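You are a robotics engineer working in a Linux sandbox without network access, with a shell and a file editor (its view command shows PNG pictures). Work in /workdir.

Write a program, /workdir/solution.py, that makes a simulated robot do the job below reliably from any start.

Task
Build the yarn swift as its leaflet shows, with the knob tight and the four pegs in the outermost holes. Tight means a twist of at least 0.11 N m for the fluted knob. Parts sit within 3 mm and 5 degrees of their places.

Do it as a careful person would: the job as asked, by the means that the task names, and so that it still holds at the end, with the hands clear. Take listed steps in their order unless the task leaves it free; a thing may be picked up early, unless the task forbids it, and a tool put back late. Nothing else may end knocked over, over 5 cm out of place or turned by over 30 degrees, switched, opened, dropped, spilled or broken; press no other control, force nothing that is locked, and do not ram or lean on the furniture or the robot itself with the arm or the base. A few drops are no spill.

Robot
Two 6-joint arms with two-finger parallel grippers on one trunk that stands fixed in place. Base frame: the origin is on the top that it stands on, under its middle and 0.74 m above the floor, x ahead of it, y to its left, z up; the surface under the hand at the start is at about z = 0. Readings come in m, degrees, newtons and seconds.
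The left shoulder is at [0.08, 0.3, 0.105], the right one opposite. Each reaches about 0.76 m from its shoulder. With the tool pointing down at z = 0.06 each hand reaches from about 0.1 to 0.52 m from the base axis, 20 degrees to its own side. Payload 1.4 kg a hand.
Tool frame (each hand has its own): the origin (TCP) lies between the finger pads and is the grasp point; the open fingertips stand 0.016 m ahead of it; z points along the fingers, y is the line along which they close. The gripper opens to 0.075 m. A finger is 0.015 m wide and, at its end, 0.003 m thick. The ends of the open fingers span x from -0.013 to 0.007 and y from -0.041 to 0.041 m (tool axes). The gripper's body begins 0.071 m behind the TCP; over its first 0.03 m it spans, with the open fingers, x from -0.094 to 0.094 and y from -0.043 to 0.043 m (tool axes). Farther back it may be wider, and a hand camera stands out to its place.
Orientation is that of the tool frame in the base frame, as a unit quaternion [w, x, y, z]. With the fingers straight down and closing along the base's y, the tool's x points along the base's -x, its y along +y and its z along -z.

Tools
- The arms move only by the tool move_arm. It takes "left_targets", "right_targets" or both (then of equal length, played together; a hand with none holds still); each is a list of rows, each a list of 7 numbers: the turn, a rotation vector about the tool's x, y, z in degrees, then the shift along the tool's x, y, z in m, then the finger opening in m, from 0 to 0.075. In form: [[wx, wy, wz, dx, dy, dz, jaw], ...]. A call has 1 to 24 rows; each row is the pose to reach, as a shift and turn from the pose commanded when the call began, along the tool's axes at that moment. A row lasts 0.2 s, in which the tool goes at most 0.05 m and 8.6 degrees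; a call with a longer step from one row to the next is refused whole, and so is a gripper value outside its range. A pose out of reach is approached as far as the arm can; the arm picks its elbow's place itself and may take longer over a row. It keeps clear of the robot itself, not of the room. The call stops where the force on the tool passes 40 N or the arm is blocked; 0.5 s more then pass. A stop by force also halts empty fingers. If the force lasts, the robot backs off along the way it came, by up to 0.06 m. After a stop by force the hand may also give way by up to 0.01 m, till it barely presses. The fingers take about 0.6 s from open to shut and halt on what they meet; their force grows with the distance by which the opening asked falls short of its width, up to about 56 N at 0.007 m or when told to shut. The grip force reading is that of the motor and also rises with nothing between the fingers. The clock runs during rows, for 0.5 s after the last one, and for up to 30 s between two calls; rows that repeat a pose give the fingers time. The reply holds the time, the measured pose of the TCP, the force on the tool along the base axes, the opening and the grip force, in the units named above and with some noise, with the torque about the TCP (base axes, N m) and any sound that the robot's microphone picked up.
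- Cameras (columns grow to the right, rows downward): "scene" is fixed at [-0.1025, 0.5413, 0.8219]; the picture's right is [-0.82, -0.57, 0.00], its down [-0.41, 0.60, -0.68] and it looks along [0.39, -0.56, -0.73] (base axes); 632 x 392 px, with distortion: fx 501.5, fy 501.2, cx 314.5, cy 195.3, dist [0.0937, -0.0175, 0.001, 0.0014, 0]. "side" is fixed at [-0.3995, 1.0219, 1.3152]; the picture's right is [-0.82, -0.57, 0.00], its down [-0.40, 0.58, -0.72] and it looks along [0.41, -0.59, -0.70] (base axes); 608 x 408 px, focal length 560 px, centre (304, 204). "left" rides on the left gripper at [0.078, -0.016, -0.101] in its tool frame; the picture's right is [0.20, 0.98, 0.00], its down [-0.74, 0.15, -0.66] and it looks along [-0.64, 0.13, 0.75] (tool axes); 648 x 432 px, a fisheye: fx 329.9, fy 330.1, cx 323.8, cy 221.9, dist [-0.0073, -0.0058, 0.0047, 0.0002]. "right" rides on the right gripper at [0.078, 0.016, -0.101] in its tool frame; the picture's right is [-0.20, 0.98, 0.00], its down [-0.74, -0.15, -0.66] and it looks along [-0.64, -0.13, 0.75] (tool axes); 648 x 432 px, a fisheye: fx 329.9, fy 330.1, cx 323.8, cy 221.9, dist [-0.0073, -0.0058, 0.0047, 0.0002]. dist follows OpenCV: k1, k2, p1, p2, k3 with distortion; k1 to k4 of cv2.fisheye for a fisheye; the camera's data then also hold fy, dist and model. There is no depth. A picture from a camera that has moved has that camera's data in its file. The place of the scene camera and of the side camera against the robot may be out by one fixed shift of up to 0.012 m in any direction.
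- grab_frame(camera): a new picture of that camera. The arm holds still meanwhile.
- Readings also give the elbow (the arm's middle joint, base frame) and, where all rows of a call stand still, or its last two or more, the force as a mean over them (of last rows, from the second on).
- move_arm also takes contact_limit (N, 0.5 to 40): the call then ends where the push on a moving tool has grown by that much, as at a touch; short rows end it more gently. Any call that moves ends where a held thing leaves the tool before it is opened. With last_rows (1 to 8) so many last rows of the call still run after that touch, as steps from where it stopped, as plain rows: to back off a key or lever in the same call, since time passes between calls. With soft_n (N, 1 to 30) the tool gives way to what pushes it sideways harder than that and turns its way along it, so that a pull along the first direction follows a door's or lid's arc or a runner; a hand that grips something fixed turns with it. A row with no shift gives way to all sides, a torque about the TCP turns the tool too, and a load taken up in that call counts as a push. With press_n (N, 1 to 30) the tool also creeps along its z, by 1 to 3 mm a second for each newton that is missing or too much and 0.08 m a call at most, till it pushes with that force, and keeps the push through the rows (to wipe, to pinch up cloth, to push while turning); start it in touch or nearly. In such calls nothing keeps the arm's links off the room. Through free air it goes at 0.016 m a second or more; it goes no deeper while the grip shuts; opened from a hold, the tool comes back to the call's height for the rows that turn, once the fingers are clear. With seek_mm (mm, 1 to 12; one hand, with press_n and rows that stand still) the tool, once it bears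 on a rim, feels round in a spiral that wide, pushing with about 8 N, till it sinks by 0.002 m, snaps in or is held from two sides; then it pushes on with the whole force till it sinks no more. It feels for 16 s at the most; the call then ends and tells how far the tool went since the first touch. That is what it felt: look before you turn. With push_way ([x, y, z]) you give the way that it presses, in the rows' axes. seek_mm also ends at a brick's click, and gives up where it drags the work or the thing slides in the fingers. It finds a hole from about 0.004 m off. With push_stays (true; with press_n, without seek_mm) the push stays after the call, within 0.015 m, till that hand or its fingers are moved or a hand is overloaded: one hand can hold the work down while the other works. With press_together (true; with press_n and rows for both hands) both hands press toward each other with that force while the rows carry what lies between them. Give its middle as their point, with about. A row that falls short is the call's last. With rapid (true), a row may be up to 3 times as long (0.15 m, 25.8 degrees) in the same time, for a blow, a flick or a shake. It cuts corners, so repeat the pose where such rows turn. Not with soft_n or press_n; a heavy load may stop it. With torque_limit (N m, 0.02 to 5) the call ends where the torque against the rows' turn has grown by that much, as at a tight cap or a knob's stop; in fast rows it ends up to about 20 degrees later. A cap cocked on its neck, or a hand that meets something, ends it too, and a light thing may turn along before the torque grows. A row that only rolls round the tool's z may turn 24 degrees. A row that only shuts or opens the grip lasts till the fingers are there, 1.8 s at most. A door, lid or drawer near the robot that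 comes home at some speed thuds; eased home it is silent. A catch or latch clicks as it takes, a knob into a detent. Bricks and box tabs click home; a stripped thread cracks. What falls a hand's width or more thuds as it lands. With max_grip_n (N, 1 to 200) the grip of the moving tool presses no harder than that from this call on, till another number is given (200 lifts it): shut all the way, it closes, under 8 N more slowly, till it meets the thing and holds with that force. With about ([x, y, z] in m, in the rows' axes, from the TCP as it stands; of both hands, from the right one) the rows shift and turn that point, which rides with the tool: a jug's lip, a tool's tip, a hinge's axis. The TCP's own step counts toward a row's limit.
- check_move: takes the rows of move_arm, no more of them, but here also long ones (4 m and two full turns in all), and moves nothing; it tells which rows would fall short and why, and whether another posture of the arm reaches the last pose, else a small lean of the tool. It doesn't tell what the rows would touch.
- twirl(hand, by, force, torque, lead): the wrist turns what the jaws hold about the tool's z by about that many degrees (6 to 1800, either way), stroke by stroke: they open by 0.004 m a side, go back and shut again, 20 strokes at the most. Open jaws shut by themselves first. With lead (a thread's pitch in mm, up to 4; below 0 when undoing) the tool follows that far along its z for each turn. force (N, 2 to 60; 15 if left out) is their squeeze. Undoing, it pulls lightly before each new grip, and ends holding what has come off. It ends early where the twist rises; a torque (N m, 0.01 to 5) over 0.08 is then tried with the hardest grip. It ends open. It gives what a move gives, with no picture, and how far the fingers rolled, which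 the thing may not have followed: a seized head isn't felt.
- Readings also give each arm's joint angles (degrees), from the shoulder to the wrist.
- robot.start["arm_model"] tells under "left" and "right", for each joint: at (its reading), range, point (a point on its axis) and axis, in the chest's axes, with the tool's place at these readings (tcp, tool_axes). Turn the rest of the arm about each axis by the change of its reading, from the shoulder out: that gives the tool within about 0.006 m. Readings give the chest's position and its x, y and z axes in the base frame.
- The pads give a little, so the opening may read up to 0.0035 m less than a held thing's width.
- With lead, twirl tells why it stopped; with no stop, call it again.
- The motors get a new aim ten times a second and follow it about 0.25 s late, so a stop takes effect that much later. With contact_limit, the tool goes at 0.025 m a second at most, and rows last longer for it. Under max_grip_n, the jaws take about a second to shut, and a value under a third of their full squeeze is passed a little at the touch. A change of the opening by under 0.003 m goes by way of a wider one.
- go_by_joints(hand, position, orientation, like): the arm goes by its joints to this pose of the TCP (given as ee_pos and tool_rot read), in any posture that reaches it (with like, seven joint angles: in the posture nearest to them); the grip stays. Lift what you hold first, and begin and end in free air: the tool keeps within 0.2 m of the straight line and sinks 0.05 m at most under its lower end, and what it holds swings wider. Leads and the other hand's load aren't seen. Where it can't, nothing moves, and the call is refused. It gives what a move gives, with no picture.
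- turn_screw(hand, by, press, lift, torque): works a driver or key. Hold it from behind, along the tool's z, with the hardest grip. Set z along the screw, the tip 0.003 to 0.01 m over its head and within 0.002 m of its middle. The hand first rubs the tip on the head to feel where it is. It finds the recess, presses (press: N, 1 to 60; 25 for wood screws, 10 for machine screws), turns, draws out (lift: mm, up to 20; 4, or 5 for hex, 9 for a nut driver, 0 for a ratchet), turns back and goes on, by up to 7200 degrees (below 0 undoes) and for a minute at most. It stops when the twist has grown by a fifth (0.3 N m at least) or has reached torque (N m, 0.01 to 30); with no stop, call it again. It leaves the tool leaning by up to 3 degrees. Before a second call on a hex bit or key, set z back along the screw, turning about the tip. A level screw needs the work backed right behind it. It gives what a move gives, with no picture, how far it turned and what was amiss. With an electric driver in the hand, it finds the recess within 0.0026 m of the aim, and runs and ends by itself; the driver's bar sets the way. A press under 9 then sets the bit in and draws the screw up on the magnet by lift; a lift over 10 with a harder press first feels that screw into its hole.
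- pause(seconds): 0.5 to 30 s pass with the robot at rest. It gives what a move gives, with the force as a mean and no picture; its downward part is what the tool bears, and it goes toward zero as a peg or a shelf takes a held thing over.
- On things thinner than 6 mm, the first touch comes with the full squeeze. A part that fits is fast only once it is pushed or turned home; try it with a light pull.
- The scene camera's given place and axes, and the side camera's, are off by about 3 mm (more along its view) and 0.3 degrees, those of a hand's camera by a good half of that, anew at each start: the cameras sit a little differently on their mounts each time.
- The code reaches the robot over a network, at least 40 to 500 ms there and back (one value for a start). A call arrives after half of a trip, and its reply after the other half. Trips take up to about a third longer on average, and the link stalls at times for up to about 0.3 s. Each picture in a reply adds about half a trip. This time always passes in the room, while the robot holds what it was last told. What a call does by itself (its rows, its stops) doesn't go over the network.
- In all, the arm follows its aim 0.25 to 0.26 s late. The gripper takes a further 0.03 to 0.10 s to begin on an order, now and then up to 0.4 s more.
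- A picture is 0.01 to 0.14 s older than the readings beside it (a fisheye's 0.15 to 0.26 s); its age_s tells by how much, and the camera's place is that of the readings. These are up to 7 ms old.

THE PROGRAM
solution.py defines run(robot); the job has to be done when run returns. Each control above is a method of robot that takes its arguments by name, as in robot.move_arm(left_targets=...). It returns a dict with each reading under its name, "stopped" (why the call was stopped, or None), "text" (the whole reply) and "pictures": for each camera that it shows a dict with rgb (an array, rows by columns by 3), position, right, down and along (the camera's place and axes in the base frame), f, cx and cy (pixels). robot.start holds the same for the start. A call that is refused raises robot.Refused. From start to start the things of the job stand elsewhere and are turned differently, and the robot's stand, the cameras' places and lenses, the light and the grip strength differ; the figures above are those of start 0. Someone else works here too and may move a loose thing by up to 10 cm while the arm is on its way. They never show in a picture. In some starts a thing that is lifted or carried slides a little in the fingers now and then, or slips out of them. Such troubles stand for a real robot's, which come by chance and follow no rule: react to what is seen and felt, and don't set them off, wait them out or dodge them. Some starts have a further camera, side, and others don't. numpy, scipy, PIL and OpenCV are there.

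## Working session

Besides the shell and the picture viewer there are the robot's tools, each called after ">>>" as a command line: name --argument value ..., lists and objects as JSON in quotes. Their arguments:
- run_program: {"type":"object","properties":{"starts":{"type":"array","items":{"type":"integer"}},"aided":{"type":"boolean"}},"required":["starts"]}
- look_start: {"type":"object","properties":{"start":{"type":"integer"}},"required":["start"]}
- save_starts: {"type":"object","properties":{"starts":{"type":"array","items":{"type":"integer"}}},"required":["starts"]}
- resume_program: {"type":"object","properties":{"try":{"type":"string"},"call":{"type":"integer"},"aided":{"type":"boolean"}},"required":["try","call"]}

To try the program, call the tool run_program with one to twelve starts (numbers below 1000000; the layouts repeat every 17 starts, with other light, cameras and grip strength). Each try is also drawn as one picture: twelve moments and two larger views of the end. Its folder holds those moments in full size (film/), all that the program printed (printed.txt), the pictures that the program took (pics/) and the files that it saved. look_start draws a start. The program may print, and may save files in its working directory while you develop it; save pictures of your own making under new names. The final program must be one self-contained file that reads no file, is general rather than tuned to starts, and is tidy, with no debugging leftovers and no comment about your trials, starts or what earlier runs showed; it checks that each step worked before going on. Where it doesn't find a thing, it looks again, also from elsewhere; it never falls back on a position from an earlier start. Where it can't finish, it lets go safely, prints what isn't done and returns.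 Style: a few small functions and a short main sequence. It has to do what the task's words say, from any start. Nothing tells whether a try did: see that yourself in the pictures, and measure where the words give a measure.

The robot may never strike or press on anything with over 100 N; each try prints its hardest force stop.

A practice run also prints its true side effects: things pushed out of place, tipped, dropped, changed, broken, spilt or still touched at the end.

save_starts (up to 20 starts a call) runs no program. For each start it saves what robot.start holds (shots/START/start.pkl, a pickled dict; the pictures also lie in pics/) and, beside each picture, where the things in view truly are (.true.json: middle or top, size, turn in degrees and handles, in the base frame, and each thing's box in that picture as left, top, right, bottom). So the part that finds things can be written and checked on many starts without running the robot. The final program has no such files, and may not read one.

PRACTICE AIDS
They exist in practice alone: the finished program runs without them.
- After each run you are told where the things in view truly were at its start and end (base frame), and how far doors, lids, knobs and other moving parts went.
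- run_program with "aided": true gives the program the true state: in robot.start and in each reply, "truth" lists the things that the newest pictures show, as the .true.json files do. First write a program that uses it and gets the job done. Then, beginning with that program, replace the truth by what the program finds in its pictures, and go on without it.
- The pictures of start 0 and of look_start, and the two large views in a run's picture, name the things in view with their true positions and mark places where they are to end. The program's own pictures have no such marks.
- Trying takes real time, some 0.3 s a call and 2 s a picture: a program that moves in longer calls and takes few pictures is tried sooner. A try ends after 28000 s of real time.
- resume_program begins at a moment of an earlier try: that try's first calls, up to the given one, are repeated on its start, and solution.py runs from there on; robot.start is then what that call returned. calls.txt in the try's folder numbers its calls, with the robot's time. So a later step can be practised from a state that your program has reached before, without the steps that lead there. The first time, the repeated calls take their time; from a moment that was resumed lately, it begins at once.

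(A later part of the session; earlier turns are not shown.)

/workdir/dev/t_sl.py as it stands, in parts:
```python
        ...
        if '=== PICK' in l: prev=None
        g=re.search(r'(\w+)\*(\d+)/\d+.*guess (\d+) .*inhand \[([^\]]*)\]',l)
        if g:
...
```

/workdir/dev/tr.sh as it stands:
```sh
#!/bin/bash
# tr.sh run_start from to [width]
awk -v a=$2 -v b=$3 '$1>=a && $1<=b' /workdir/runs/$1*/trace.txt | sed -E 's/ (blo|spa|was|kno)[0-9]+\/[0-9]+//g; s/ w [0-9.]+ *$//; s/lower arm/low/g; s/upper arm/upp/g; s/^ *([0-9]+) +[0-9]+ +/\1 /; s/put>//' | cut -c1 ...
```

```bash
cd /workdir/dev; ./tr.sh 027_start61 150 260 230
```

```text
150 r pick>settle 4 tcp [239.4 3.1 20.3] lag [0.1 0.3 0.4 -0.6 -0.2 0.1] miss [0.3 0.6 2.8]
151 r pick>settle 4 tcp [239.4 3.2 19.7] lag [0.1 0.1 0.4 -0.5 -0.1 -0.0] miss [0.4 0.8 2.2]
152 r pick>settle 4 tcp [239.4 2.7 18.4] lag [0.1 0.3 0.3 -0.2 -0.2 0.1] miss [0.3 0.4 0.9]
153 r pick>set_jaw 3 tcp [239.4 2.1 17.4] lag [0.1 0.3 -0.1 0.2 -0.0 0.1] miss [0.3 -0.1 -0.1]
154 r pick>settle 6 tcp [239.0 0.4 63.9] lag [0.0 -0.0 -0.5 0.2 0.0 -0.1] miss [-0.2 -1.9 -3.5]
155 LOOK pick foo100/40 upp100/104 low99/97 was*98/63 peg100/40 peg100/37 peg100/4 guess 0 1.13 inhand [-5.7 -0.2 16.1] washer err [-1.1 0.2 0.6] tilt 0.1/1
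155 === PUT washer right [358.3 0.9 68.4] posture [45.26 0.42 0.09 109.33 -20.19 0.03]
156 r travel 10 tcp [358.1 2.1 122.4] lag [-0.0 0.2 -0.1 0.2 -0.2 0.1] miss [-0.5 0.9 -1.2]
157 LOOK align foo100/40 upp95/125 low100/40 was*92/63 peg100/25 peg100/66 peg100/66 guess 0 1.04 inhand [-5.7 -0.2 15.5] off [-0.5 1.3 37.5] washer err [-1.3 -0.5 0.8] tilt 0.4/0 foot err [-1.7 -0.7 0.3] tilt 0.2/0
158 r align>settle 3 tcp [356.5 1.3 112.5] lag [-0.1 0.2 0.1 -0.0 -0.3 -0.1] miss [-0.8 1.1 -0.3]
159 r align>settle 4 tcp [356.8 1.6 112.5] lag [-0.0 0.1 0.2 0.1 -0.3 -0.0] miss [-0.3 1.4 -0.2]
160 r align>settle 4 tcp [356.5 0.8 112.2] lag [-0.1 0.2 0.0 0.2 -0.2 -0.1] miss [-0.6 0.7 -0.5]
161 LOOK align foo100/40 upp96/127 low99/40 was*92/64 peg100/22 peg100/67 peg100/66 guess 0 1.04 inhand [-5.5 -0.1 15.2] off [-0.4 0.3 27.9] washer err [-1.5 -0.4 1.1] tilt 0.5/0 foot err [-2.0 -0.6 0.3] tilt 0.2/0
162 r align>settle 3 tcp [356.4 0.4 111.4] lag [0.1 0.1 0.1 -0.0 -0.6 0.0] miss [-0.2 -0.0 -1.1]
163 r slide_down 4 tcp [356.4 -0.2 96.8] lag [0.1 0.0 0.3 -0.4 -0.5 -0.0] miss [-0.3 -0.7 -0.5]
164 LOOK slide_down foo100/40 upp97/129 low100/40 was*92/53 peg85/28 peg98/68 peg100/55 guess 3 0.90 inhand [-5.1 0.0 14.5] off [-0.0 -1.0 13.2] washer err [-0.8 -0.8 1.4] tilt 5.2/1 foot err [-2.1 -0.6 0.2] tilt 0.2/0
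165 r slide_down 6 tcp [356.7 0.3 86.7] lag [0.1 0.7 0.5 -0.6 0.2 0.4] miss [1.3 -1.1 6.2]
166 LOOK slide_down foo100/40 upp99/126 low99/40 was*86/52 peg76/38 peg100/69 peg100/45 guess 0 0.86 inhand [-5.0 0.2 14.0] off [0.8 -0.4 3.8] washer err [-1.1 -0.9 2.0] tilt 0.2/6 foot err [-1.8 -0.5 0.2] tilt 0.2/0
167 r slide_down 4 tcp [356.7 0.8 86.8] lag [-0.1 0.5 0.8 -0.9 0.7 0.2] miss [1.2 -0.6 6.9]
168 LOOK slide_down foo100/40 upp99/126 low99/40 was*88/52 peg75/37 peg100/69 peg100/46 guess 0 0.90 inhand [-4.8 0.2 13.6] off [0.9 -0.3 4.4] washer err [-1.2 -0.9 2.6] tilt 1.0/7 foot err [-2.0 -0.6 0.2] tilt 0.2/0
169 r slide_down 18 tcp [356.1 0.7 86.9] lag [-0.2 1.1 -0.1 0.0 1.0 0.3] miss [0.7 -0.6 7.4]
170 r slide_down 4 tcp [356.2 1.0 86.9] lag [-0.2 0.6 0.6 -0.7 1.0 -0.0] miss [0.8 -0.4 7.5]
171 LOOK slide_down foo100/40 upp99/124 low99/40 was*88/52 peg75/37 peg100/69 peg100/46 guess 0 0.93 inhand [-4.7 0.2 13.4] off [0.9 -0.4 4.6] washer err [-1.4 -1.0 2.7] tilt 1.4/7 foot err [-2.1 -0.6 0.2] tilt 0.2/0
172 r slide_down 18 tcp [356.2 0.7 86.6] lag [-0.1 0.4 1.0 -1.2 0.8 0.1] miss [0.9 -0.7 7.4]
173 r slide_down 4 tcp [356.0 0.8 86.7] lag [-0.2 0.6 0.6 -0.7 0.8 -0.1] miss [0.7 -0.6 7.5]
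174 LOOK slide_down foo100/40 upp99/120 low99/40 was*88/52 peg75/37 peg100/69 peg100/46 guess 0 0.93 inhand [-4.7 0.3 13.3] off [0.9 -0.6 4.6] washer err [-1.4 -1.2 2.7] tilt 1.2/7 foot err [-2.1 -0.6 0.1] tilt 0.2/0
175 r slide_down 18 tcp [356.0 0.8 86.7] lag [-0.3 0.7 0.4 -0.5 1.2 -0.3] miss [0.7 -0.6 7.6]
176 r slide_down 4 tcp [356.3 0.7 86.6] lag [-0.2 0.5 0.7 -0.8 1.1 -0.2] miss [1.0 -0.7 7.5]
177 LOOK slide_down foo100/40 upp100/124 low99/40 was*88/52 peg75/37 peg100/69 peg100/46 guess 0 0.93 inhand [-4.6 0.3 13.2] off [0.8 -0.3 4.8] washer err [-1.3 -1.0 2.9] tilt 1.4/7 foot err [-1.9 -0.7 0.1] tilt 0.2/0
178 r slide_down 18 tcp [356.2 0.9 86.6] lag [-0.1 0.9 0.4 -0.5 0.4 0.2] miss [0.7 -0.5 7.6]
179 r slide_down 4 tcp [356.3 1.0 86.5] lag [-0.2 0.7 0.6 -0.7 0.7 0.0] miss [0.7 -0.4 7.6]
180 LOOK slide_down foo100/40 upp99/124 low97/40 was*86/52 peg75/37 peg100/69 peg100/46 guess 0 0.89 inhand [-4.6 0.3 13.1] off [0.8 -0.4 4.7] washer err [-1.2 -1.1 2.8] tilt 1.2/6 foot err [-1.8 -0.7 0.1] tilt 0.2/0
181 r slide_down 18 tcp [356.2 0.8 86.7] lag [-0.2 0.8 0.5 -0.6 0.8 0.1] miss [0.6 -0.6 7.8]
182 r slide_down 4 tcp [356.2 0.9 86.5] lag [-0.1 0.7 0.6 -0.8 0.7 -0.0] miss [0.7 -0.5 7.7]
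183 LOOK slide_down foo100/40 upp99/120 low98/40 was*84/52 peg76/38 peg100/69 peg100/46 guess 0 0.90 inhand [-4.5 0.3 13.0] off [0.9 -0.4 4.7] washer err [-1.2 -1.1 2.8] tilt 1.2/6 foot err [-1.9 -0.7 0.1] tilt 0.2/0
184 r slide_down 18 tcp [356.2 1.0 86.3] lag [-0.0 0.8 0.5 -0.5 0.4 -0.2] miss [0.7 -0.5 7.5]
185 r slide_down 4 tcp [356.2 0.9 86.4] lag [-0.1 0.9 0.4 -0.4 0.6 -0.3] miss [0.7 -0.6 7.6]
186 LOOK slide_down foo100/40 upp99/120 low98/40 was*87/52 peg75/37 peg100/69 peg100/46 guess 0 0.92 inhand [-4.5 0.3 12.9] off [0.7 -0.2 4.6] washer err [-1.3 -0.9 2.7] tilt 1.2/6 foot err [-1.9 -0.7 0.1] tilt 0.2/0
187 r slide_down 18 tcp [356.0 0.9 86.1] lag [-0.0 0.9 0.5 -0.6 0.2 -0.2] miss [0.5 -0.6 7.4]
188 r slide_down 4 tcp [356.0 1.0 86.1] lag [-0.0 0.8 0.6 -0.6 0.2 -0.2] miss [0.5 -0.5 7.4]
189 LOOK slide_down foo100/40 upp99/120 low98/40 was*83/51 peg75/37 peg100/69 peg100/46 guess 0 0.89 inhand [-4.5 0.3 12.9] off [0.7 -0.4 4.4] washer err [-1.2 -1.1 2.6] tilt 0.9/5 foot err [-1.8 -0.6 0.1] tilt 0.2/0
190 r slide_down 18 tcp [356.5 0.9 86.1] lag [-0.1 0.9 0.4 -0.5 0.5 -0.0] miss [0.9 -0.6 7.4]
191 r slide_down 4 tcp [356.3 1.0 86.2] lag [-0.1 0.9 0.4 -0.4 0.5 0.0] miss [0.7 -0.5 7.5]
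192 LOOK slide_down foo100/40 upp99/120 low98/40 was*81/52 peg76/39 peg100/69 peg100/46 guess 0 0.88 inhand [-4.5 0.3 12.9] off [0.7 -0.1 4.6] washer err [-1.2 -1.0 2.7] tilt 1.0/5 foot err [-1.8 -0.8 0.1] tilt 0.2/0
193 r slide_down 18 tcp [356.1 0.6 86.2] lag [-0.3 0.4 0.9 -1.1 1.1 -0.6] miss [0.5 -0.7 7.7]
193 !!! Trying again, because the washer does not go down.
194 r recover>rise 6 tcp [356.6 1.1 128.5] lag [-0.0 -0.4 -0.2 0.3 -0.2 -0.0] miss [0.1 0.7 -4.8]
194 === PUT washer right [357.1 0.2 68.1] posture [45.53 0.42 0.08 109.65 -26.83 -0.08]
195 r travel 3 tcp [355.9 1.9 120.1] lag [-0.1 -0.2 0.6 -0.3 0.0 -0.4] miss [0.2 0.7 0.5]
196 LOOK align foo100/40 upp99/127 low100/40 was*86/65 peg100/19 peg100/66 peg96/66 guess 0 0.95 inhand [-4.5 0.3 12.9] off [-0.1 0.5 38.2] washer err [-0.5 -1.3 3.3] tilt 0.7/5 foot err [-1.3 -0.8 0.1] tilt 0.2/0
197 r align>settle 3 tcp [356.3 1.2 110.8] lag [-0.1 0.2 0.2 -0.1 0.2 -0.2] miss [0.1 -0.1 1.1]
198 LOOK align foo100/40 upp97/127 low100/40 was*91/65 peg82/29 peg100/67 peg100/66 guess 0 1.06 inhand [-4.5 0.2 12.9] off [0.0 -0.1 29.2] washer err [-1.2 -0.9 3.2] tilt 0.9/5 foot err [-1.1 -0.8 0.1] tilt 0.2/0
199 r align>settle 3 tcp [356.4 0.2 109.3] lag [-0.1 0.1 -0.1 -0.0 0.3 -0.3] miss [-0.1 -1.0 -0.3]
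200 r align>settle 4 tcp [356.5 1.5 109.7] lag [-0.1 -0.1 0.3 -0.1 0.3 -0.3] miss [0.1 0.3 0.1]
201 r slide_down 4 tcp [356.7 0.9 96.4] lag [-0.1 0.0 0.3 -0.2 0.3 -0.4] miss [0.2 -0.4 0.7]
202 LOOK slide_down foo100/40 upp97/130 low100/40 was*92/53 peg71/32 peg100/67 peg100/54 guess 0 1.01 inhand [-4.5 0.3 12.9] off [1.0 -0.3 14.8] washer err [-0.6 -1.1 2.8] tilt 0.5/4 foot err [-1.5 -0.8 0.1] tilt 0.2/0
203 r slide_down 5 tcp [357.0 1.4 85.8] lag [-0.1 0.3 1.2 -1.1 0.5 -0.4] miss [1.0 0.0 7.3]
204 LOOK slide_down foo100/40 upp100/126 low94/40 was*86/51 peg74/39 peg100/70 peg100/44 guess 0 0.85 inhand [-4.5 0.3 12.9] off [0.8 -0.2 4.4] washer err [-0.6 -0.8 3.4] tilt 0.7/5 foot err [-1.3 -0.5 0.0] tilt 0.2/0
205 r slide_down 4 tcp [356.9 1.3 85.9] lag [-0.0 0.5 1.0 -1.0 0.3 -0.3] miss [0.8 -0.4 7.4]
206 LOOK slide_down foo100/40 upp99/126 low96/40 was*84/52 peg74/39 peg100/70 peg100/44 guess 0 0.88 inhand [-4.5 0.3 12.8] off [0.9 -0.1 4.4] washer err [-0.6 -0.9 3.5] tilt 0.7/5 foot err [-1.4 -0.7 0.0] tilt 0.2/0
207 r slide_down 18 tcp [357.0 0.8 86.0] lag [-0.2 0.9 0.0 -0.1 1.2 0.3] miss [1.0 -0.8 7.5]
208 r slide_down 4 tcp [357.1 0.8 86.0] lag [-0.1 0.7 0.5 -0.6 0.9 0.2] miss [1.1 -0.8 7.5]
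209 LOOK slide_down foo100/40 upp100/127 low99/40 was*88/51 peg76/42 peg100/70 peg100/40 guess 0 0.89 inhand [-4.5 0.3 12.8] off [0.8 -0.2 4.6] washer err [-0.4 -1.0 2.6] tilt 1.0/5 foot err [-1.0 -0.8 0.0] tilt 0.2/0
210 r slide_down 18 tcp [357.0 1.1 86.0] lag [-0.2 0.3 1.2 -1.4 0.9 0.1] miss [0.6 -0.3 7.7]
211 r slide_down 4 tcp [356.8 0.6 85.9] lag [-0.2 0.6 0.6 -0.8 0.9 -0.1] miss [0.4 -0.8 7.5]
212 LOOK slide_down foo100/40 upp99/126 low93/40 was*88/50 peg76/42 peg100/70 peg100/40 guess 0 0.91 inhand [-4.6 0.2 12.7] off [0.7 -0.5 4.6] washer err [-0.5 -1.2 2.6] tilt 1.0/5 foot err [-1.1 -0.7 0.0] tilt 0.2/0
213 r slide_down 18 tcp [356.9 1.1 85.9] lag [-0.2 0.9 0.2 -0.4 0.7 0.1] miss [0.6 -0.5 7.6]
214 r slide_down 4 tcp [356.9 1.1 85.8] lag [-0.1 1.0 0.2 -0.2 0.7 0.0] miss [0.6 -0.5 7.4]
215 LOOK slide_down foo100/40 upp100/126 low97/40 was*84/52 peg78/42 peg100/70 peg100/44 guess 0 0.85 inhand [-4.6 0.2 12.7] off [0.8 -0.3 4.5] washer err [-0.3 -1.2 3.5] tilt 1.2/5 foot err [-1.0 -0.8 0.0] tilt 0.2/0
216 r slide_down 18 tcp [357.2 1.0 85.7] lag [-0.0 1.1 0.1 -0.1 0.3 0.3] miss [0.8 -0.5 7.3]
217 r slide_down 4 tcp [357.1 1.0 85.7] lag [-0.0 1.0 0.3 -0.3 0.4 0.1] miss [0.7 -0.5 7.3]
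218 LOOK slide_down foo100/40 upp100/125 low96/40 was*86/52 peg75/41 peg100/70 peg100/44 guess 0 0.89 inhand [-4.6 0.2 12.7] off [0.7 -0.2 4.4] washer err [-1.2 -1.1 3.4] tilt 1.0/4 foot err [-0.8 -0.8 0.0] tilt 0.2/0
219 r slide_down 18 tcp [357.0 1.0 86.1] lag [-0.4 1.1 -0.4 0.2 1.5 0.4] miss [0.4 -0.4 7.7]
220 r slide_down 5 tcp [357.2 0.9 85.9] lag [-0.2 0.9 0.2 -0.3 1.0 -0.0] miss [0.6 -0.6 7.5]
221 LOOK slide_down foo100/40 upp100/125 low96/40 was*88/51 peg79/48 peg100/70 peg100/40 guess 0 0.92 inhand [-4.6 0.2 12.6] off [0.8 -0.3 4.5] washer err [-0.2 -1.1 3.5] tilt 1.2/5 foot err [-0.8 -0.8 -0.0] tilt 0.2/0
222 r slide_down 18 tcp [357.1 1.5 85.6] lag [-0.1 0.8 0.5 -0.4 0.3 -0.1] miss [0.6 0.0 7.3]
223 r slide_down 4 tcp [357.0 1.6 85.6] lag [-0.2 0.8 0.4 -0.4 0.6 -0.1] miss [0.5 0.1 7.3]
224 LOOK slide_down foo100/40 upp99/124 low94/40 was*86/52 peg77/45 peg100/70 peg100/40 guess 0 0.92 inhand [-4.6 0.2 12.7] off [0.7 -0.0 4.4] washer err [-0.1 -0.8 3.4] tilt 1.1/4 foot err [-0.7 -0.7 -0.0] tilt 0.2/0
225 r slide_down 18 tcp [357.2 0.8 85.6] lag [-0.0 0.9 0.3 -0.4 0.4 0.0] miss [0.6 -0.8 7.3]
226 r slide_down 4 tcp [357.1 1.0 85.6] lag [-0.1 0.9 0.4 -0.5 0.4 0.0] miss [0.5 -0.6 7.3]
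227 LOOK slide_down foo100/40 upp100/126 low98/40 was*84/52 peg79/48 peg100/70 peg100/40 guess 0 0.85 inhand [-4.6 0.2 12.7] off [0.5 -0.5 4.3] washer err [-0.2 -1.3 3.3] tilt 0.9/4 foot err [-0.6 -0.7 -0.0] tilt 0.2/0
228 r slide_down 18 tcp [357.5 1.2 85.6] lag [-0.1 0.8 0.5 -0.6 0.5 -0.1] miss [0.7 -0.5 7.2]
229 r slide_down 4 tcp [357.6 1.0 85.6] lag [-0.1 0.7 0.6 -0.7 0.6 -0.1] miss [0.8 -0.6 7.3]
230 LOOK slide_down foo100/40 upp99/126 low97/40 was*84/52 peg78/47 peg100/70 peg100/40 guess 0 0.85 inhand [-4.6 0.2 12.6] off [0.6 -0.0 4.4] washer err [-1.0 -0.9 3.4] tilt 1.0/4 foot err [-0.5 -0.8 -0.0] tilt 0.2/0
231 r slide_down 18 tcp [357.2 1.1 85.6] lag [-0.1 0.5 0.9 -1.0 0.5 -0.4] miss [0.4 -0.4 7.4]
231 !!! Trying again, because the washer does not go down.
232 r recover>rise 6 tcp [357.4 0.1 124.5] lag [0.1 0.0 -0.8 0.7 -0.2 0.3] miss [0.0 -0.7 -5.0]
232 === PUT washer right [358.4 0.2 68.0] posture [45.43 0.42 0.08 110.96 -28.49 1.05]
233 r travel 3 tcp [357.2 0.4 118.2] lag [0.1 0.1 -0.2 0.2 -0.0 -0.2] miss [0.3 -0.9 -1.1]
234 LOOK align foo100/40 upp97/127 low100/40 was*87/66 peg80/26 peg100/67 peg100/66 guess 0 1.00 inhand [-4.6 0.3 12.6] off [0.6 -1.4 36.6] washer err [-0.0 -1.2 3.5] tilt 0.2/4 foot err [-0.6 -0.7 -0.0] tilt 0.2/0
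235 r align>settle 3 tcp [357.1 0.3 110.5] lag [0.0 0.5 -0.2 0.2 0.1 0.1] miss [0.3 -1.2 1.2]
236 r align>settle 4 tcp [357.0 0.9 109.3] lag [-0.0 0.3 -0.3 0.3 0.1 -0.0] miss [0.2 -0.6 0.0]
237 LOOK align foo100/40 upp97/127 low100/40 was*85/66 peg77/31 peg100/68 peg100/67 guess 0 0.97 inhand [-4.6 0.3 12.7] off [0.7 -1.1 28.1] washer err [-0.9 -0.8 3.1] tilt 0.5/4 foot err [-0.5 -0.6 -0.1] tilt 0.2/0
238 r align>settle 3 tcp [357.2 0.1 108.8] lag [0.2 -0.1 0.3 -0.5 -0.1 0.0] miss [0.5 -1.6 -0.5]
239 r align>settle 4 tcp [358.0 1.2 109.4] lag [0.2 -0.1 0.6 -0.3 -0.2 0.0] miss [1.2 -0.4 0.1]
240 r align>settle 4 tcp [357.0 0.6 107.9] lag [0.2 -0.3 0.5 -0.5 -0.2 -0.0] miss [0.2 -1.0 -1.4]
241 r align>settle 4 tcp [357.0 1.2 108.0] lag [0.2 -0.3 0.5 -0.4 -0.2 -0.1] miss [0.2 -0.4 -1.3]
242 r slide_down 4 tcp [356.9 1.1 94.8] lag [0.2 0.1 0.3 -0.2 -0.2 -0.0] miss [0.2 -0.7 0.8]
243 LOOK slide_down foo100/40 upp99/132 low100/40 was*83/53 peg75/37 peg100/69 peg100/49 guess 0 0.85 inhand [-4.6 0.3 12.8] off [0.6 -1.0 13.5] washer err [0.1 -0.8 3.4] tilt 0.4/4 foot err [-0.4 -0.7 -0.1] tilt 0.2/0
244 r slide_down 4 tcp [357.6 1.0 85.6] lag [0.0 0.6 0.5 -0.6 0.7 0.0] miss [0.9 -0.9 7.2]
245 LOOK slide_down foo100/40 upp99/126 low98/40 was*90/51 peg81/48 peg100/70 peg100/40 guess 0 0.96 inhand [-4.6 0.3 12.7] off [0.6 -0.1 4.6] washer err [-0.9 -1.0 3.5] tilt 1.1/5 foot err [-0.4 -0.9 -0.1] tilt 0.2/0
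246 r slide_down 4 tcp [357.5 0.9 85.8] lag [-0.1 0.7 0.4 -0.5 1.0 -0.2] miss [0.8 -0.7 7.6]
247 LOOK slide_down foo100/40 upp100/126 low93/40 was*90/51 peg80/50 peg100/70 peg100/40 guess 0 0.95 inhand [-4.6 0.3 12.5] off [0.6 -0.1 4.7] washer err [-1.1 -1.0 2.6] tilt 1.4/5 foot err [-0.5 -0.9 -0.1] tilt 0.2/0
248 r slide_down 17 tcp [357.3 1.0 86.0] lag [-0.1 0.8 0.2 -0.4 1.0 0.1] miss [0.5 -0.6 7.9]
249 r slide_down 4 tcp [357.3 1.1 86.0] lag [-0.1 0.9 0.1 -0.2 1.0 0.1] miss [0.5 -0.5 7.9]
250 LOOK slide_down foo100/40 upp100/126 low97/40 was*81/51 peg82/50 peg100/70 peg100/40 guess 0 0.79 inhand [-4.6 0.3 12.5] off [0.6 -0.2 4.7] washer err [-1.0 -1.1 2.6] tilt 1.4/5 foot err [-0.5 -0.8 -0.1] tilt 0.2/0
251 r slide_down 18 tcp [357.0 1.1 85.8] lag [-0.1 0.5 0.8 -1.0 0.8 -0.1] miss [0.3 -0.5 7.8]
252 r slide_down 4 tcp [357.1 1.2 85.8] lag [-0.1 0.6 0.6 -0.8 1.0 -0.0] miss [0.4 -0.4 7.8]
253 LOOK slide_down foo100/40 upp99/127 low95/40 was*88/51 peg82/50 peg100/70 peg100/40 guess 0 0.92 inhand [-4.7 0.3 12.4] off [0.5 -0.4 4.8] washer err [-0.2 -1.1 2.7] tilt 1.2/5 foot err [-0.6 -0.7 -0.1] tilt 0.2/0
254 r slide_down 18 tcp [357.0 1.3 85.7] lag [-0.2 1.1 -0.4 0.2 1.2 0.3] miss [0.2 -0.5 7.6]
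255 r slide_down 4 tcp [357.2 1.3 85.6] lag [-0.1 0.8 0.2 -0.3 0.9 0.1] miss [0.5 -0.5 7.5]
256 LOOK slide_down foo100/40 upp99/126 low94/40 was*86/51 peg80/50 peg100/70 peg100/40 guess 0 0.88 inhand [-4.6 0.3 12.4] off [0.6 -0.2 4.7] washer err [-1.1 -1.0 3.6] tilt 1.3/5 foot err [-0.6 -0.7 -0.1] tilt 0.1/0
257 r slide_down 18 tcp [357.0 1.6 85.6] lag [-0.0 0.7 0.7 -0.8 0.5 -0.1] miss [0.4 -0.2 7.6]
258 r slide_down 4 tcp [357.1 1.5 85.6] lag [-0.1 0.7 0.4 -0.5 0.8 -0.2] miss [0.4 -0.3 7.6]
259 LOOK slide_down foo100/40 upp100/126 low100/40 was*88/51 peg79/49 peg100/70 peg100/40 guess 0 0.92 inhand [-4.6 0.3 12.4] off [0.6 -0.2 4.6] washer err [-1.1 -0.9 3.5] tilt 1.3/5 foot err [-0.5 -0.6 -0.1] tilt 0.1/0
260 r slide_down 18 tcp [356.8 1.4 85.6] lag [-0.3 0.8 0.0 -0.2 1.4 -0.0] miss [0.1 -0.4 7.7]
```

```bash
cd /workdir/dev; for d in ../runs/027_*; do echo $d; grep -E '!!!' $d/trace.txt | cut -c1-160; done; for d in ../runs/027_* ../runs/026_*; do echo $d; grep -E 'LOOK.*slide_down.*was\*' $d/trace.txt | sed -e 's/.*inhand/inhand/' | cut -c1-200 | tail -3; done
```

```text
../runs/027_start52
211   359 !!! Trying again, because the knob does not lie well in the hand.
504   873 !!! The yarn swift is built.
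505   877 !!! retries 1 211:knob does not lie well in the hand. calls 505 sim 877 real 1746
../runs/027_start55
447   857 !!! The yarn swift is built.
448   860 !!! retries 0 calls 448 sim 860 real 1675
../runs/027_start56
432   821 !!! The yarn swift is built.
434   829 !!! retries 0 calls 434 sim 829 real 1603
../runs/027_start57
194   352 !!! Trying again, because the knob does not lie well in the hand.
495   936 !!! The yarn swift is built.
496   941 !!! retries 1 194:knob does not lie well in the hand. calls 496 sim 941 real 1855
../runs/027_start59
521  1098 !!! The yarn swift is built.
522  1104 !!! retries 0 calls 522 sim 1104 real 2051
../runs/027_start61
193   422 !!! Trying again, because the washer does not go down.
231   536 !!! Trying again, because the washer does not go down.
272   636 !!! Trying again, because the washer does not go down.
518  1198 !!! ve(part, seat, seat.entry + above), tolerance, origin(part.offset))
518  1198 !!! retries 3 193:washer does not go down. 231:washer does not go down. 272:washer does not go down. calls 518 sim 1198 real 2502
../runs/027_start63
101   222 !!! Trying again, because the left arm was stopped (stopped in row 6 (left hand): the held thing left the tool; the commanded pose is now the measured
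481  1017 !!! The yarn swift is built.
483  1025 !!! retries 1 101:left arm was stopped (stopped in row 6 ( calls 483 sim 1025 real 1836
../runs/027_start64
161   282 !!! Trying again, because the washer is not where it was.
163   286 !!! Beginning the step anew, because no hand can bring the washer to its place.
457   816 !!! The yarn swift is built.
458   821 !!! retries 2 161:washer is not where it was. 163:Beginning the step anew, because no hand calls 458 sim 821 real 1570
../runs/027_start52
inhand [2.4 -0.1 14.9] off [0.5 0.0 15.2] washer err [-2.0 -1.1 0.6] tilt 0.1/0 foot err [-2.6 -1.2 0.4] tilt 0.2/0
inhand [2.5 -0.0 14.6] off [-0.4 -0.0 0.3] washer err [-2.7 -0.9 0.7] tilt 0.1/0 foot err [-2.3 -0.9 0.4] tilt 0.1/0
../runs/027_start55
inhand [-5.2 0.0 15.5] off [0.4 -0.1 15.1] washer err [1.9 2.1 1.0] tilt 0.7/1 foot err [2.5 2.1 0.9] tilt 0.1/0
inhand [-4.8 -0.1 14.5] off [-0.6 0.6 1.4] washer err [2.2 2.0 2.4] tilt 2.6/1 foot err [2.7 2.2 0.9] tilt 0.1/0
../runs/027_start56
inhand [7.4 0.2 15.9] off [0.2 -0.1 14.1] washer err [-0.4 -1.7 0.2] tilt 0.5/1 foot err [-0.5 -0.6 0.1] tilt 0.2/0
inhand [7.4 0.2 15.8] off [-0.4 -0.7 1.0] washer err [-1.1 -1.9 1.0] tilt 0.6/1 foot err [-0.6 -0.2 0.0] tilt 0.2/0
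../runs/027_start57
inhand [5.8 0.4 16.4] off [-0.5 -1.1 11.7] washer err [-3.0 -1.8 2.1] tilt 0.5/1 foot err [-1.6 -0.7 0.4] tilt 0.1/0
inhand [6.8 0.5 14.8] off [-2.8 -1.6 2.6] washer err [-4.1 -3.4 3.0] tilt 0.9/1 foot err [-1.4 -0.8 0.4] tilt 0.1/0
../runs/027_start59
inhand [13.7 -0.1 13.6] off [0.7 -0.7 16.7] washer err [-2.5 -0.2 -0.4] tilt 0.4/1 foot err [-2.2 -0.5 -0.0] tilt 0.0/0
inhand [13.8 -0.1 13.4] off [0.1 0.1 0.3] washer err [-1.9 -0.6 0.3] tilt 0.4/1 foot err [-2.1 -0.8 -0.0] tilt 0.0/0
../runs/027_start61
inhand [-4.6 0.3 12.3] off [0.7 -0.3 4.6] washer err [-1.2 -1.0 3.5] tilt 1.2/4 foot err [-0.8 -0.6 -0.1] tilt 0.1/0
inhand [5.5 -0.0 15.0] off [-1.2 -1.1 12.2] washer err [-1.7 -0.6 1.1] tilt 0.3/1 foot err [-0.5 -0.5 -0.1] tilt 0.1/0
inhand [5.6 -0.0 15.0] off [-0.9 -0.4 1.5] washer err [-2.5 -1.2 1.4] tilt 0.6/1 foot err [-0.6 -0.7 -0.1] tilt 0.2/0
../runs/027_start63
inhand [3.0 0.2 15.0] off [-0.4 -0.2 11.8] washer err [-0.4 1.7 1.0] tilt 0.2/0 foot err [-0.0 2.9 0.2] tilt 0.1/0
inhand [3.2 0.2 14.9] off [-0.5 -1.3 1.0] washer err [-0.5 1.0 1.2] tilt 0.3/0 foot err [0.1 3.3 0.2] tilt 0.1/0
../runs/027_start64
inhand [2.4 -0.1 16.8] off [-0.3 -0.3 16.0] washer err [1.2 0.1 0.7] tilt 0.1/1 foot err [2.5 -0.6 0.7] tilt 0.0/0
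inhand [-0.1 -0.5 20.4] off [1.8 0.8 -3.0] washer err [4.0 0.9 -2.3] tilt 6.7/1 foot err [2.5 -0.6 0.7] tilt 0.0/0
../runs/026_start50
inhand [0.9 0.1 16.8] off [0.4 -0.8 12.2] washer err [-0.7 0.0 1.3] tilt 0.2/1 foot err [-0.1 0.8 0.1] tilt 0.1/0
inhand [0.9 0.1 16.9] off [-0.2 -0.6 1.0] washer err [-0.5 0.3 1.2] tilt 0.4/1 foot err [-0.2 0.9 0.1] tilt 0.1/0
../runs/026_start52
../runs/026_start54
inhand [6.6 0.0 16.3] off [0.4 0.0 15.2] washer err [-3.7 1.5 1.7] tilt 0.3/1 foot err [-3.1 0.6 0.5] tilt 0.1/0
inhand [6.6 0.0 16.2] off [-0.5 0.5 1.4] washer err [-3.5 1.8 1.9] tilt 0.2/1 foot err [-2.9 0.3 0.5] tilt 0.1/0
../runs/026_start56
```

```bash
cd /workdir/dev; cat replay.py; cat t_show.py; ./tr.sh 027_start52 196 222 240; ./tr.sh 027_start57 180 204 240
```

```text
"""Replays a logged run with the code that made it; keeps a snapshot of the world before each look."""
import sys,glob,pickle,os,importlib.util,copy
sys.path.insert(0,'/workdir/dev')
import numpy as np, cv2
from PIL import Image
from vis import save,grid,crop
np.set_printoptions(precision=4,suppress=True,linewidth=200)
def module(path,name='sol'):
    src=open(path).read().split('# ================================================================ development hook')[0]
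    import types; m=types.ModuleType(name); sys.modules[name]=m; exec(compile(src,path,'exec'),m.__dict__); return m
class Done(BaseException): pass
class Robot:
    class Refused(Exception): pass
    def __init__(s,run,stop=10**9):
        s.run=run; s.start,s.log=pickle.load(open(run+'/log.pkl','rb')); s.n=0; s.stop=stop
        s.pics=sorted((f for f in glob.glob(run+'/pics/*.png') if not os.path.basename(f).startswith('000')),key=lambda f:int(os.path.basename(f).split('_')[0])); s.k=0
    def _do(s,name):
        if s.n>=min(len(s.log),s.stop): raise Done
        m,kw,r=s.log[s.n]; s.n+=1
        if m!=name: print('desync at',s.n); raise Done
        if name=='grab_frame':
            r=copy.deepcopy(r)
            for c in r['pictures']: r['pictures'][c]['rgb']=np.array(Image.open(s.pics[s.k]).convert('RGB')); s.k+=1
            s.reply=r
        return r
    def move_arm(s,**kw): return s._do('move_arm')
    def grab_frame(s,**kw): return s._do('grab_frame')
def snapshots(run,version,stop=10**9):
    """call number -> pickled (world, arm name, picture, jaw, table tone, truth), just before the picture is digested"""
    m=module(version); R=Robot(run,stop); S={}; snap=m.Hand.snap
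    def snap2(h):
        tone=h.view and h.view.table; v=snap(h); room,h.world.room=h.world.room,None
        S[R.n]=pickle.dumps((h.world,h.arm.name,R.pics[R.k-1],{k:x for k,x in R.reply['pictures'][h.arm.name].items() if k!='rgb'},h.width,tone,R.reply.get('truth'))); h.world.room=room; return v
    m.Hand.snap=snap2
    try: m.run(R)
    except Done: pass
    pickle.dump(S,open(run+'/snaps.pkl','wb')); return S
def state(run,n,m):
    W,name,f,pic,jaw,tone,truth=pickle.loads(pickle.load(open(run+'/snaps.pkl','rb'))[n])
    for p in W.parts: p.become(p.kind)
    pic['rgb']=np.array(Image.open(f).convert('RGB')); arm=[a for a in W.arms if a.name==name][0]
    log=pickle.load(open(run+'/log.pkl','rb'))[1]; arm.latest=arm.read_tool([r for k,kw,r in log[:n] if k=='move_arm'][-1])
    return W,m.View(arm,pic,jaw,tone),pic['rgb'],truth
def draw(view,rgb,traces,k=2):
    im=cv2.resize(rgb,None,fx=k,fy=k,interpolation=cv2.INTER_CUBIC)
    edge=cv2.morphologyEx(np.uint8(cv2.resize(view.clear,None,fx=k,fy=k)<0.5),cv2.MORPH_GRADIENT,np.ones((2,2)))>0; im[edge]=(0,255,255)
    for t in traces:
        for u,a,f in zip(t.pixels,t.agrees(),t.found):
            cv2.circle(im,tuple(int(v) for v in np.round(((u+0.5)*k-0.5)*8)),10 if k>1 else 5,(0,255,0) if a else (255,255,0) if f else (255,0,0),-1,cv2.LINE_AA,3)
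    return im
if __name__=='__main__':
    print(len(snapshots(sys.argv[1],sys.argv[2],int(sys.argv[3]) if len(sys.argv)>3 else 10**9)))
from replay import *
m=module('sol.py'); run=glob.glob('/workdir/runs/'+sys.argv[1]+'*')[0]; ims=[]; k=float(sys.argv[3]) if len(sys.argv)>3 else 1
for n in eval(sys.argv[2]):
    W,v,rgb,truth=state(run,n,m); T=m.digest(W.belief,v,W.known(),W.known()); im=draw(v,rgb,T,k)
    if len(sys.argv)>4: x0,y0,x1,y1=[int(k*a) for a in eval(sys.argv[4])]; im=im[y0:y1,x0:x1].copy()
    cv2.putText(im,str(n),(5,20),0,0.7,(255,0,255),2); ims.append(im)
save('/tmp/s.png',grid(ims,2))
196 r slide_down 5 tcp [342.1 -269.8 83.0] lag [-0.0 0.0 0.6 -0.7 -0.1 0.2] miss [0.2 0.2 2.8]
197 LOOK slide_down foo98/40 low96/40 upp99/117 was*97/50 peg100/10 guess 0 1.13 inhand [2.5 -0.0 14.6] off [-0.4 -0.0 0.3] washer err [-2.7 -0.9 0.7] tilt 0.1/0 foot err [-2.3 -0.9 0.4] tilt 0.1/0
198 r  3 tcp [341.6 -270.0 83.5] lag [-0.0 0.0 -0.0 -0.0 0.0 -0.0] miss [-0.2 -0.0 0.2]
199 r set_jaw 3 tcp [341.6 -269.8 83.4] lag [-0.0 0.0 -0.0 -0.0 0.0 -0.0] miss [-0.2 0.1 0.1]
200 r rise 5 tcp [341.0 -269.7 118.3] lag [-0.0 -0.2 -0.5 0.3 0.1 -0.0] miss [-0.8 -0.2 -2.8]
201 LOOK check_seat foo100/40 low98/64 upp99/124 peg100/12 washer err [-3.0 -1.0 0.8] tilt 1.5/0 foot err [-2.6 -1.2 0.4] tilt 0.1/0
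201 SITE 0.00/1 [0.0 0.0 -0.4] margins [20 20 20 20 20]
201 === PICK knob right [357.2 80.0 -0.1] posture [51.97 0.48 0.02 -21.55 19.98 -0.01]
202 r pick>travel 13 tcp [355.8 79.6 69.7] lag [0.1 0.7 -1.1 0.6 -0.3 -0.1] miss [-1.0 -1.1 0.1]
203 LOOK pick upp100/40 knob err [-1.3 -0.2 -0.1] tilt 0.0/0
204 r pick>settle 4 tcp [356.9 80.5 45.8] lag [-0.1 0.3 -0.4 0.3 0.0 -0.3] miss [-0.9 0.6 1.0]
205 LOOK pick upp100/30 knob err [-1.5 -0.2 -0.1] tilt 0.0/0
206 r pick>settle 4 tcp [357.1 80.0 21.4] lag [-0.1 0.4 -0.3 0.2 -0.0 0.0] miss [-0.4 0.1 1.6]
207 r pick>set_jaw 3 tcp [357.6 79.6 19.9] lag [0.0 0.2 -0.3 0.2 0.0 -0.0] miss [0.1 -0.3 0.0]
208 r pick>settle 6 tcp [356.7 78.3 62.8] lag [0.0 -0.3 -0.9 0.6 -0.0 -0.0] miss [-0.9 -1.5 -7.3]
209 LOOK pick upp97/39 kno*50/38 guess 0 0.71 inhand [5.0 0.4 19.4] knob err [-1.2 0.1 1.0] tilt 1.3/1
209 === PUT knob right [339.3 -269.2 85.4] posture [6.17 0.28 0.11 17.87 20.10 -1.17]
210 r travel 21 tcp [338.3 -269.7 136.3] lag [0.1 -0.4 0.2 -0.2 -0.2 0.1] miss [0.3 -0.1 -1.0]
211 LOOK align foo100/40 low93/71 upp96/79 kno*39/38 peg100/76 peg100/71 guess 0 0.64 inhand [5.0 0.4 19.4] off [-0.3 0.2 31.1] knob err [-0.9 -0.4 -0.6] tilt 0.4/1 foot err [-1.8 -0.5 0.4] tilt 0.1/0
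211 !!! Trying again, because the knob does not lie well in the hand.
212 r recover>rise 3 tcp [337.1 -269.4 145.8] lag [-0.1 0.2 -0.5 0.2 0.2 -0.1] miss [-1.2 -0.1 -1.6]
212 === PUT knob right [340.3 -268.5 85.4] posture [6.68 0.28 0.11 -42.42 20.13 -1.30]
213 r travel 17 tcp [338.3 -267.6 136.2] lag [0.1 0.1 -0.3 0.4 -0.2 0.4] miss [-0.0 -0.2 -1.0]
214 LOOK align foo100/40 low90/40 upp98/102 kno*100/37 guess 0 1.15 inhand [4.7 0.3 20.0] off [-0.1 -1.4 31.2] knob err [0.2 -0.2 -0.4] tilt 0.3/1 foot err [-1.8 0.2 0.4] tilt 0.1/0
215 r align>settle 4 tcp [337.7 -267.0 116.5] lag [0.2 0.2 -0.2 0.1 -0.1 0.3] miss [-0.6 -0.8 -0.0]
216 LOOK align foo98/40 low87/40 upp95/93 kno*100/38 guess 0 1.15 inhand [4.6 0.0 20.4] off [-0.8 -1.0 10.3] knob err [-0.3 -0.9 -1.3] tilt 0.5/1 foot err [-1.7 0.1 0.4] tilt 0.1/0
217 r align>settle 3 tcp [338.0 -266.0 116.4] lag [-0.0 -0.1 -0.0 -0.1 0.1 0.0] miss [-0.3 -0.1 -0.7]
218 r slide_down 4 tcp [339.5 -266.5 104.2] lag [0.2 0.1 0.1 0.1 -0.0 -0.1] miss [1.1 -0.6 1.3]
219 LOOK slide_down foo98/40 low89/40 upp97/84 kno*97/40 guess 0 1.13 inhand [4.5 -0.1 20.7] off [1.4 -1.2 -1.8] knob err [-0.4 -0.7 -1.4] tilt 0.2/0 foot err [-1.9 0.5 0.4] tilt 0.1/0
220 r  3 tcp [339.5 -266.7 104.5] lag [0.0 0.0 -0.0 0.0 -0.0 0.0] miss [-0.0 -0.2 0.0]
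221 r set_jaw 3 tcp [339.5 -266.9 104.5] lag [0.1 0.0 -0.0 0.0 -0.0 0.1] miss [-0.0 -0.4 0.0]
222 r rise 5 tcp [339.4 -267.7 134.2] lag [0.2 -0.2 -0.3 0.2 -0.0 0.0] miss [-0.1 -0.8 -2.2]
180 r pick>settle 4 tcp [179.7 -64.2 20.7] lag [0.0 -0.0 0.4 -0.3 0.3 -0.0] miss [1.4 0.6 1.5]
181 r pick>settle 4 tcp [178.7 -65.0 19.3] lag [-0.1 0.0 0.3 -0.1 0.4 -0.1] miss [0.4 -0.2 0.1]
182 r pick>set_jaw 3 tcp [178.1 -65.2 18.6] lag [-0.0 0.0 0.1 0.0 0.1 -0.1] miss [-0.2 -0.4 -0.6]
183 r pick>settle 6 tcp [177.1 -66.5 66.3] lag [0.0 0.0 -0.4 0.1 0.0 0.0] miss [-1.5 -1.7 -2.7]
184 LOOK pick foo30/40 low78/40 upp80/40 kno*51/45 peg86/36 peg89/55 peg84/51 peg84/25 guess 0 0.76 inhand [8.6 -0.0 16.4] knob err [-2.2 -1.1 0.8] tilt 0.7/0
184 === PUT knob right [309.9 61.5 85.4] posture [55.33 0.44 0.10 12.06 30.38 0.07]
185 r travel 15 tcp [310.1 59.0 134.5] lag [0.2 0.1 -0.1 -0.1 -0.2 0.3] miss [0.1 -1.8 -1.3]
186 LOOK align foo100/40 low86/61 upp98/84 kno*58/46 peg88/25 peg91/35 peg100/5 guess 0 0.80 inhand [8.6 -0.1 17.0] off [2.2 -1.6 29.3] knob err [-0.5 0.1 -0.3] tilt 1.4/0 foot err [-1.8 -0.6 0.4] tilt 0.1/0
187 r align>settle 4 tcp [308.6 57.8 110.9] lag [0.2 -0.4 -0.0 -0.3 -0.1 0.4] miss [0.0 -2.1 -4.5]
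188 r align>settle 4 tcp [309.0 58.1 112.2] lag [0.2 -0.3 0.1 -0.3 -0.2 0.4] miss [0.4 -1.7 -3.2]
189 r align>settle 4 tcp [308.4 59.4 113.1] lag [0.1 -0.2 -0.2 0.1 0.1 -0.1] miss [-0.2 -0.4 -2.3]
190 r align>settle 4 tcp [308.7 60.0 116.4] lag [0.1 -0.2 0.3 -0.4 0.1 0.1] miss [0.1 0.1 1.0]
191 LOOK align foo97/39 low88/51 upp97/75 kno*48/45 peg96/25 peg91/45 guess 0 0.74 inhand [8.7 -0.3 17.0] off [0.3 -0.2 11.9] knob err [-1.5 0.1 -0.8] tilt 0.4/1 foot err [-1.9 -0.8 0.4] tilt 0.1/0
192 r align>settle 3 tcp [308.9 60.3 115.3] lag [0.1 -0.2 0.0 -0.0 0.1 0.1] miss [0.3 0.4 -0.1]
193 r slide_down 4 tcp [309.5 61.1 103.6] lag [0.0 0.0 0.1 0.2 0.2 0.2] miss [1.0 1.1 2.0]
194 LOOK slide_down foo100/27 low85/40 upp99/62 kno*39/46 peg100/28 peg92/53 guess 0 0.65 inhand [8.6 -0.3 17.0] off [1.0 1.1 -0.6] knob err [-0.8 0.5 -0.2] tilt 0.6/0 foot err [-1.7 -0.5 0.4] tilt 0.1/0
194 !!! Trying again, because the knob does not lie well in the hand.
195 r recover>rise 6 tcp [309.1 60.6 144.7] lag [0.1 -0.0 -0.5 0.2 0.1 0.1] miss [-0.3 -0.5 -1.2]
195 === PUT knob right [309.4 61.5 85.4] posture [55.47 0.44 0.10 -19.52 31.45 0.84]
196 r travel 10 tcp [307.5 61.7 136.7] lag [0.0 -0.1 -0.2 0.2 -0.2 0.0] miss [-0.6 1.0 0.2]
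197 LOOK align foo97/34 low98/40 upp98/105 kno*45/46 peg100/47 peg100/26 peg100/35 guess 0 0.72 inhand [8.6 -0.2 17.1] off [0.7 2.4 31.9] knob err [-0.5 -0.5 0.3] tilt 0.6/1 foot err [-1.4 -0.9 0.4] tilt 0.1/0
198 r align>settle 4 tcp [305.8 59.3 113.6] lag [-0.1 -0.6 0.3 -0.6 0.0 -0.1] miss [-1.4 0.2 -1.8]
199 r align>settle 4 tcp [306.8 59.8 114.3] lag [-0.0 -0.5 0.3 -0.3 0.1 -0.2] miss [-0.6 0.7 -1.0]
200 r align>settle 4 tcp [306.8 59.8 115.2] lag [-0.1 -0.6 0.5 -0.5 0.2 -0.2] miss [-0.5 0.7 -0.1]
201 LOOK align foo100/40 low100/40 upp99/94 kno*52/46 peg100/40 peg100/14 peg100/46 guess 0 0.76 inhand [8.6 -0.2 17.0] off [-1.1 0.8 10.8] knob err [-0.4 -0.1 0.2] tilt 0.4/0 foot err [-1.4 -1.0 0.4] tilt 0.1/0
202 r align>settle 3 tcp [306.8 59.7 115.2] lag [-0.0 -0.5 0.4 -0.5 -0.0 0.2] miss [-0.6 0.6 -0.1]
203 r slide_down 4 tcp [308.6 59.4 103.8] lag [-0.0 -0.2 0.4 -0.3 0.5 0.1] miss [1.2 0.3 2.4]
204 LOOK slide_down foo100/40 low98/40 upp99/83 kno*47/46 peg100/40 peg100/11 peg100/29 guess 0 0.72 inhand [8.6 -0.2 17.0] off [1.5 0.5 -0.6] knob err [-0.1 -0.6 -0.2] tilt 0.5/0 foot err [-1.5 -1.1 0.4] tilt 0.1/0
```

```bash
cd /workdir/dev; export OMP_NUM_THREADS=1 OPENBLAS_NUM_THREADS=1; (timeout 560 python replay.py /workdir/runs/027_start52 versions/v05.py 215 2>&1 | tail -1) & (timeout 560 python replay.py /workdir/runs/027_start57 versions/v05.py 205 2>&1 | tail -1; timeout 300 python replay.py /workdir/runs/027_start61 versions/v05.py 175 2>&1 | tail -1) ; wait
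```

```text
70
64
58
```

```bash
cd /workdir/dev; export OMP_NUM_THREADS=1 OPENBLAS_NUM_THREADS=1; python t_show.py 027_start52 "[205,209,211,214]" 3 "(200,130,450,330)"; cp /tmp/s.png /tmp/s1.png; python t_show.py 027_start57 "[184,186,191,194]" 3 "(200,130,450,330)"; cp /tmp/s.png /tmp/s2.png;  python t_show.py 027_start61 "[161,164,166,171]" 3 "(200,130,450,330)"; cp /tmp/s.png /tmp/s3.png
```

```text
(no output)
```

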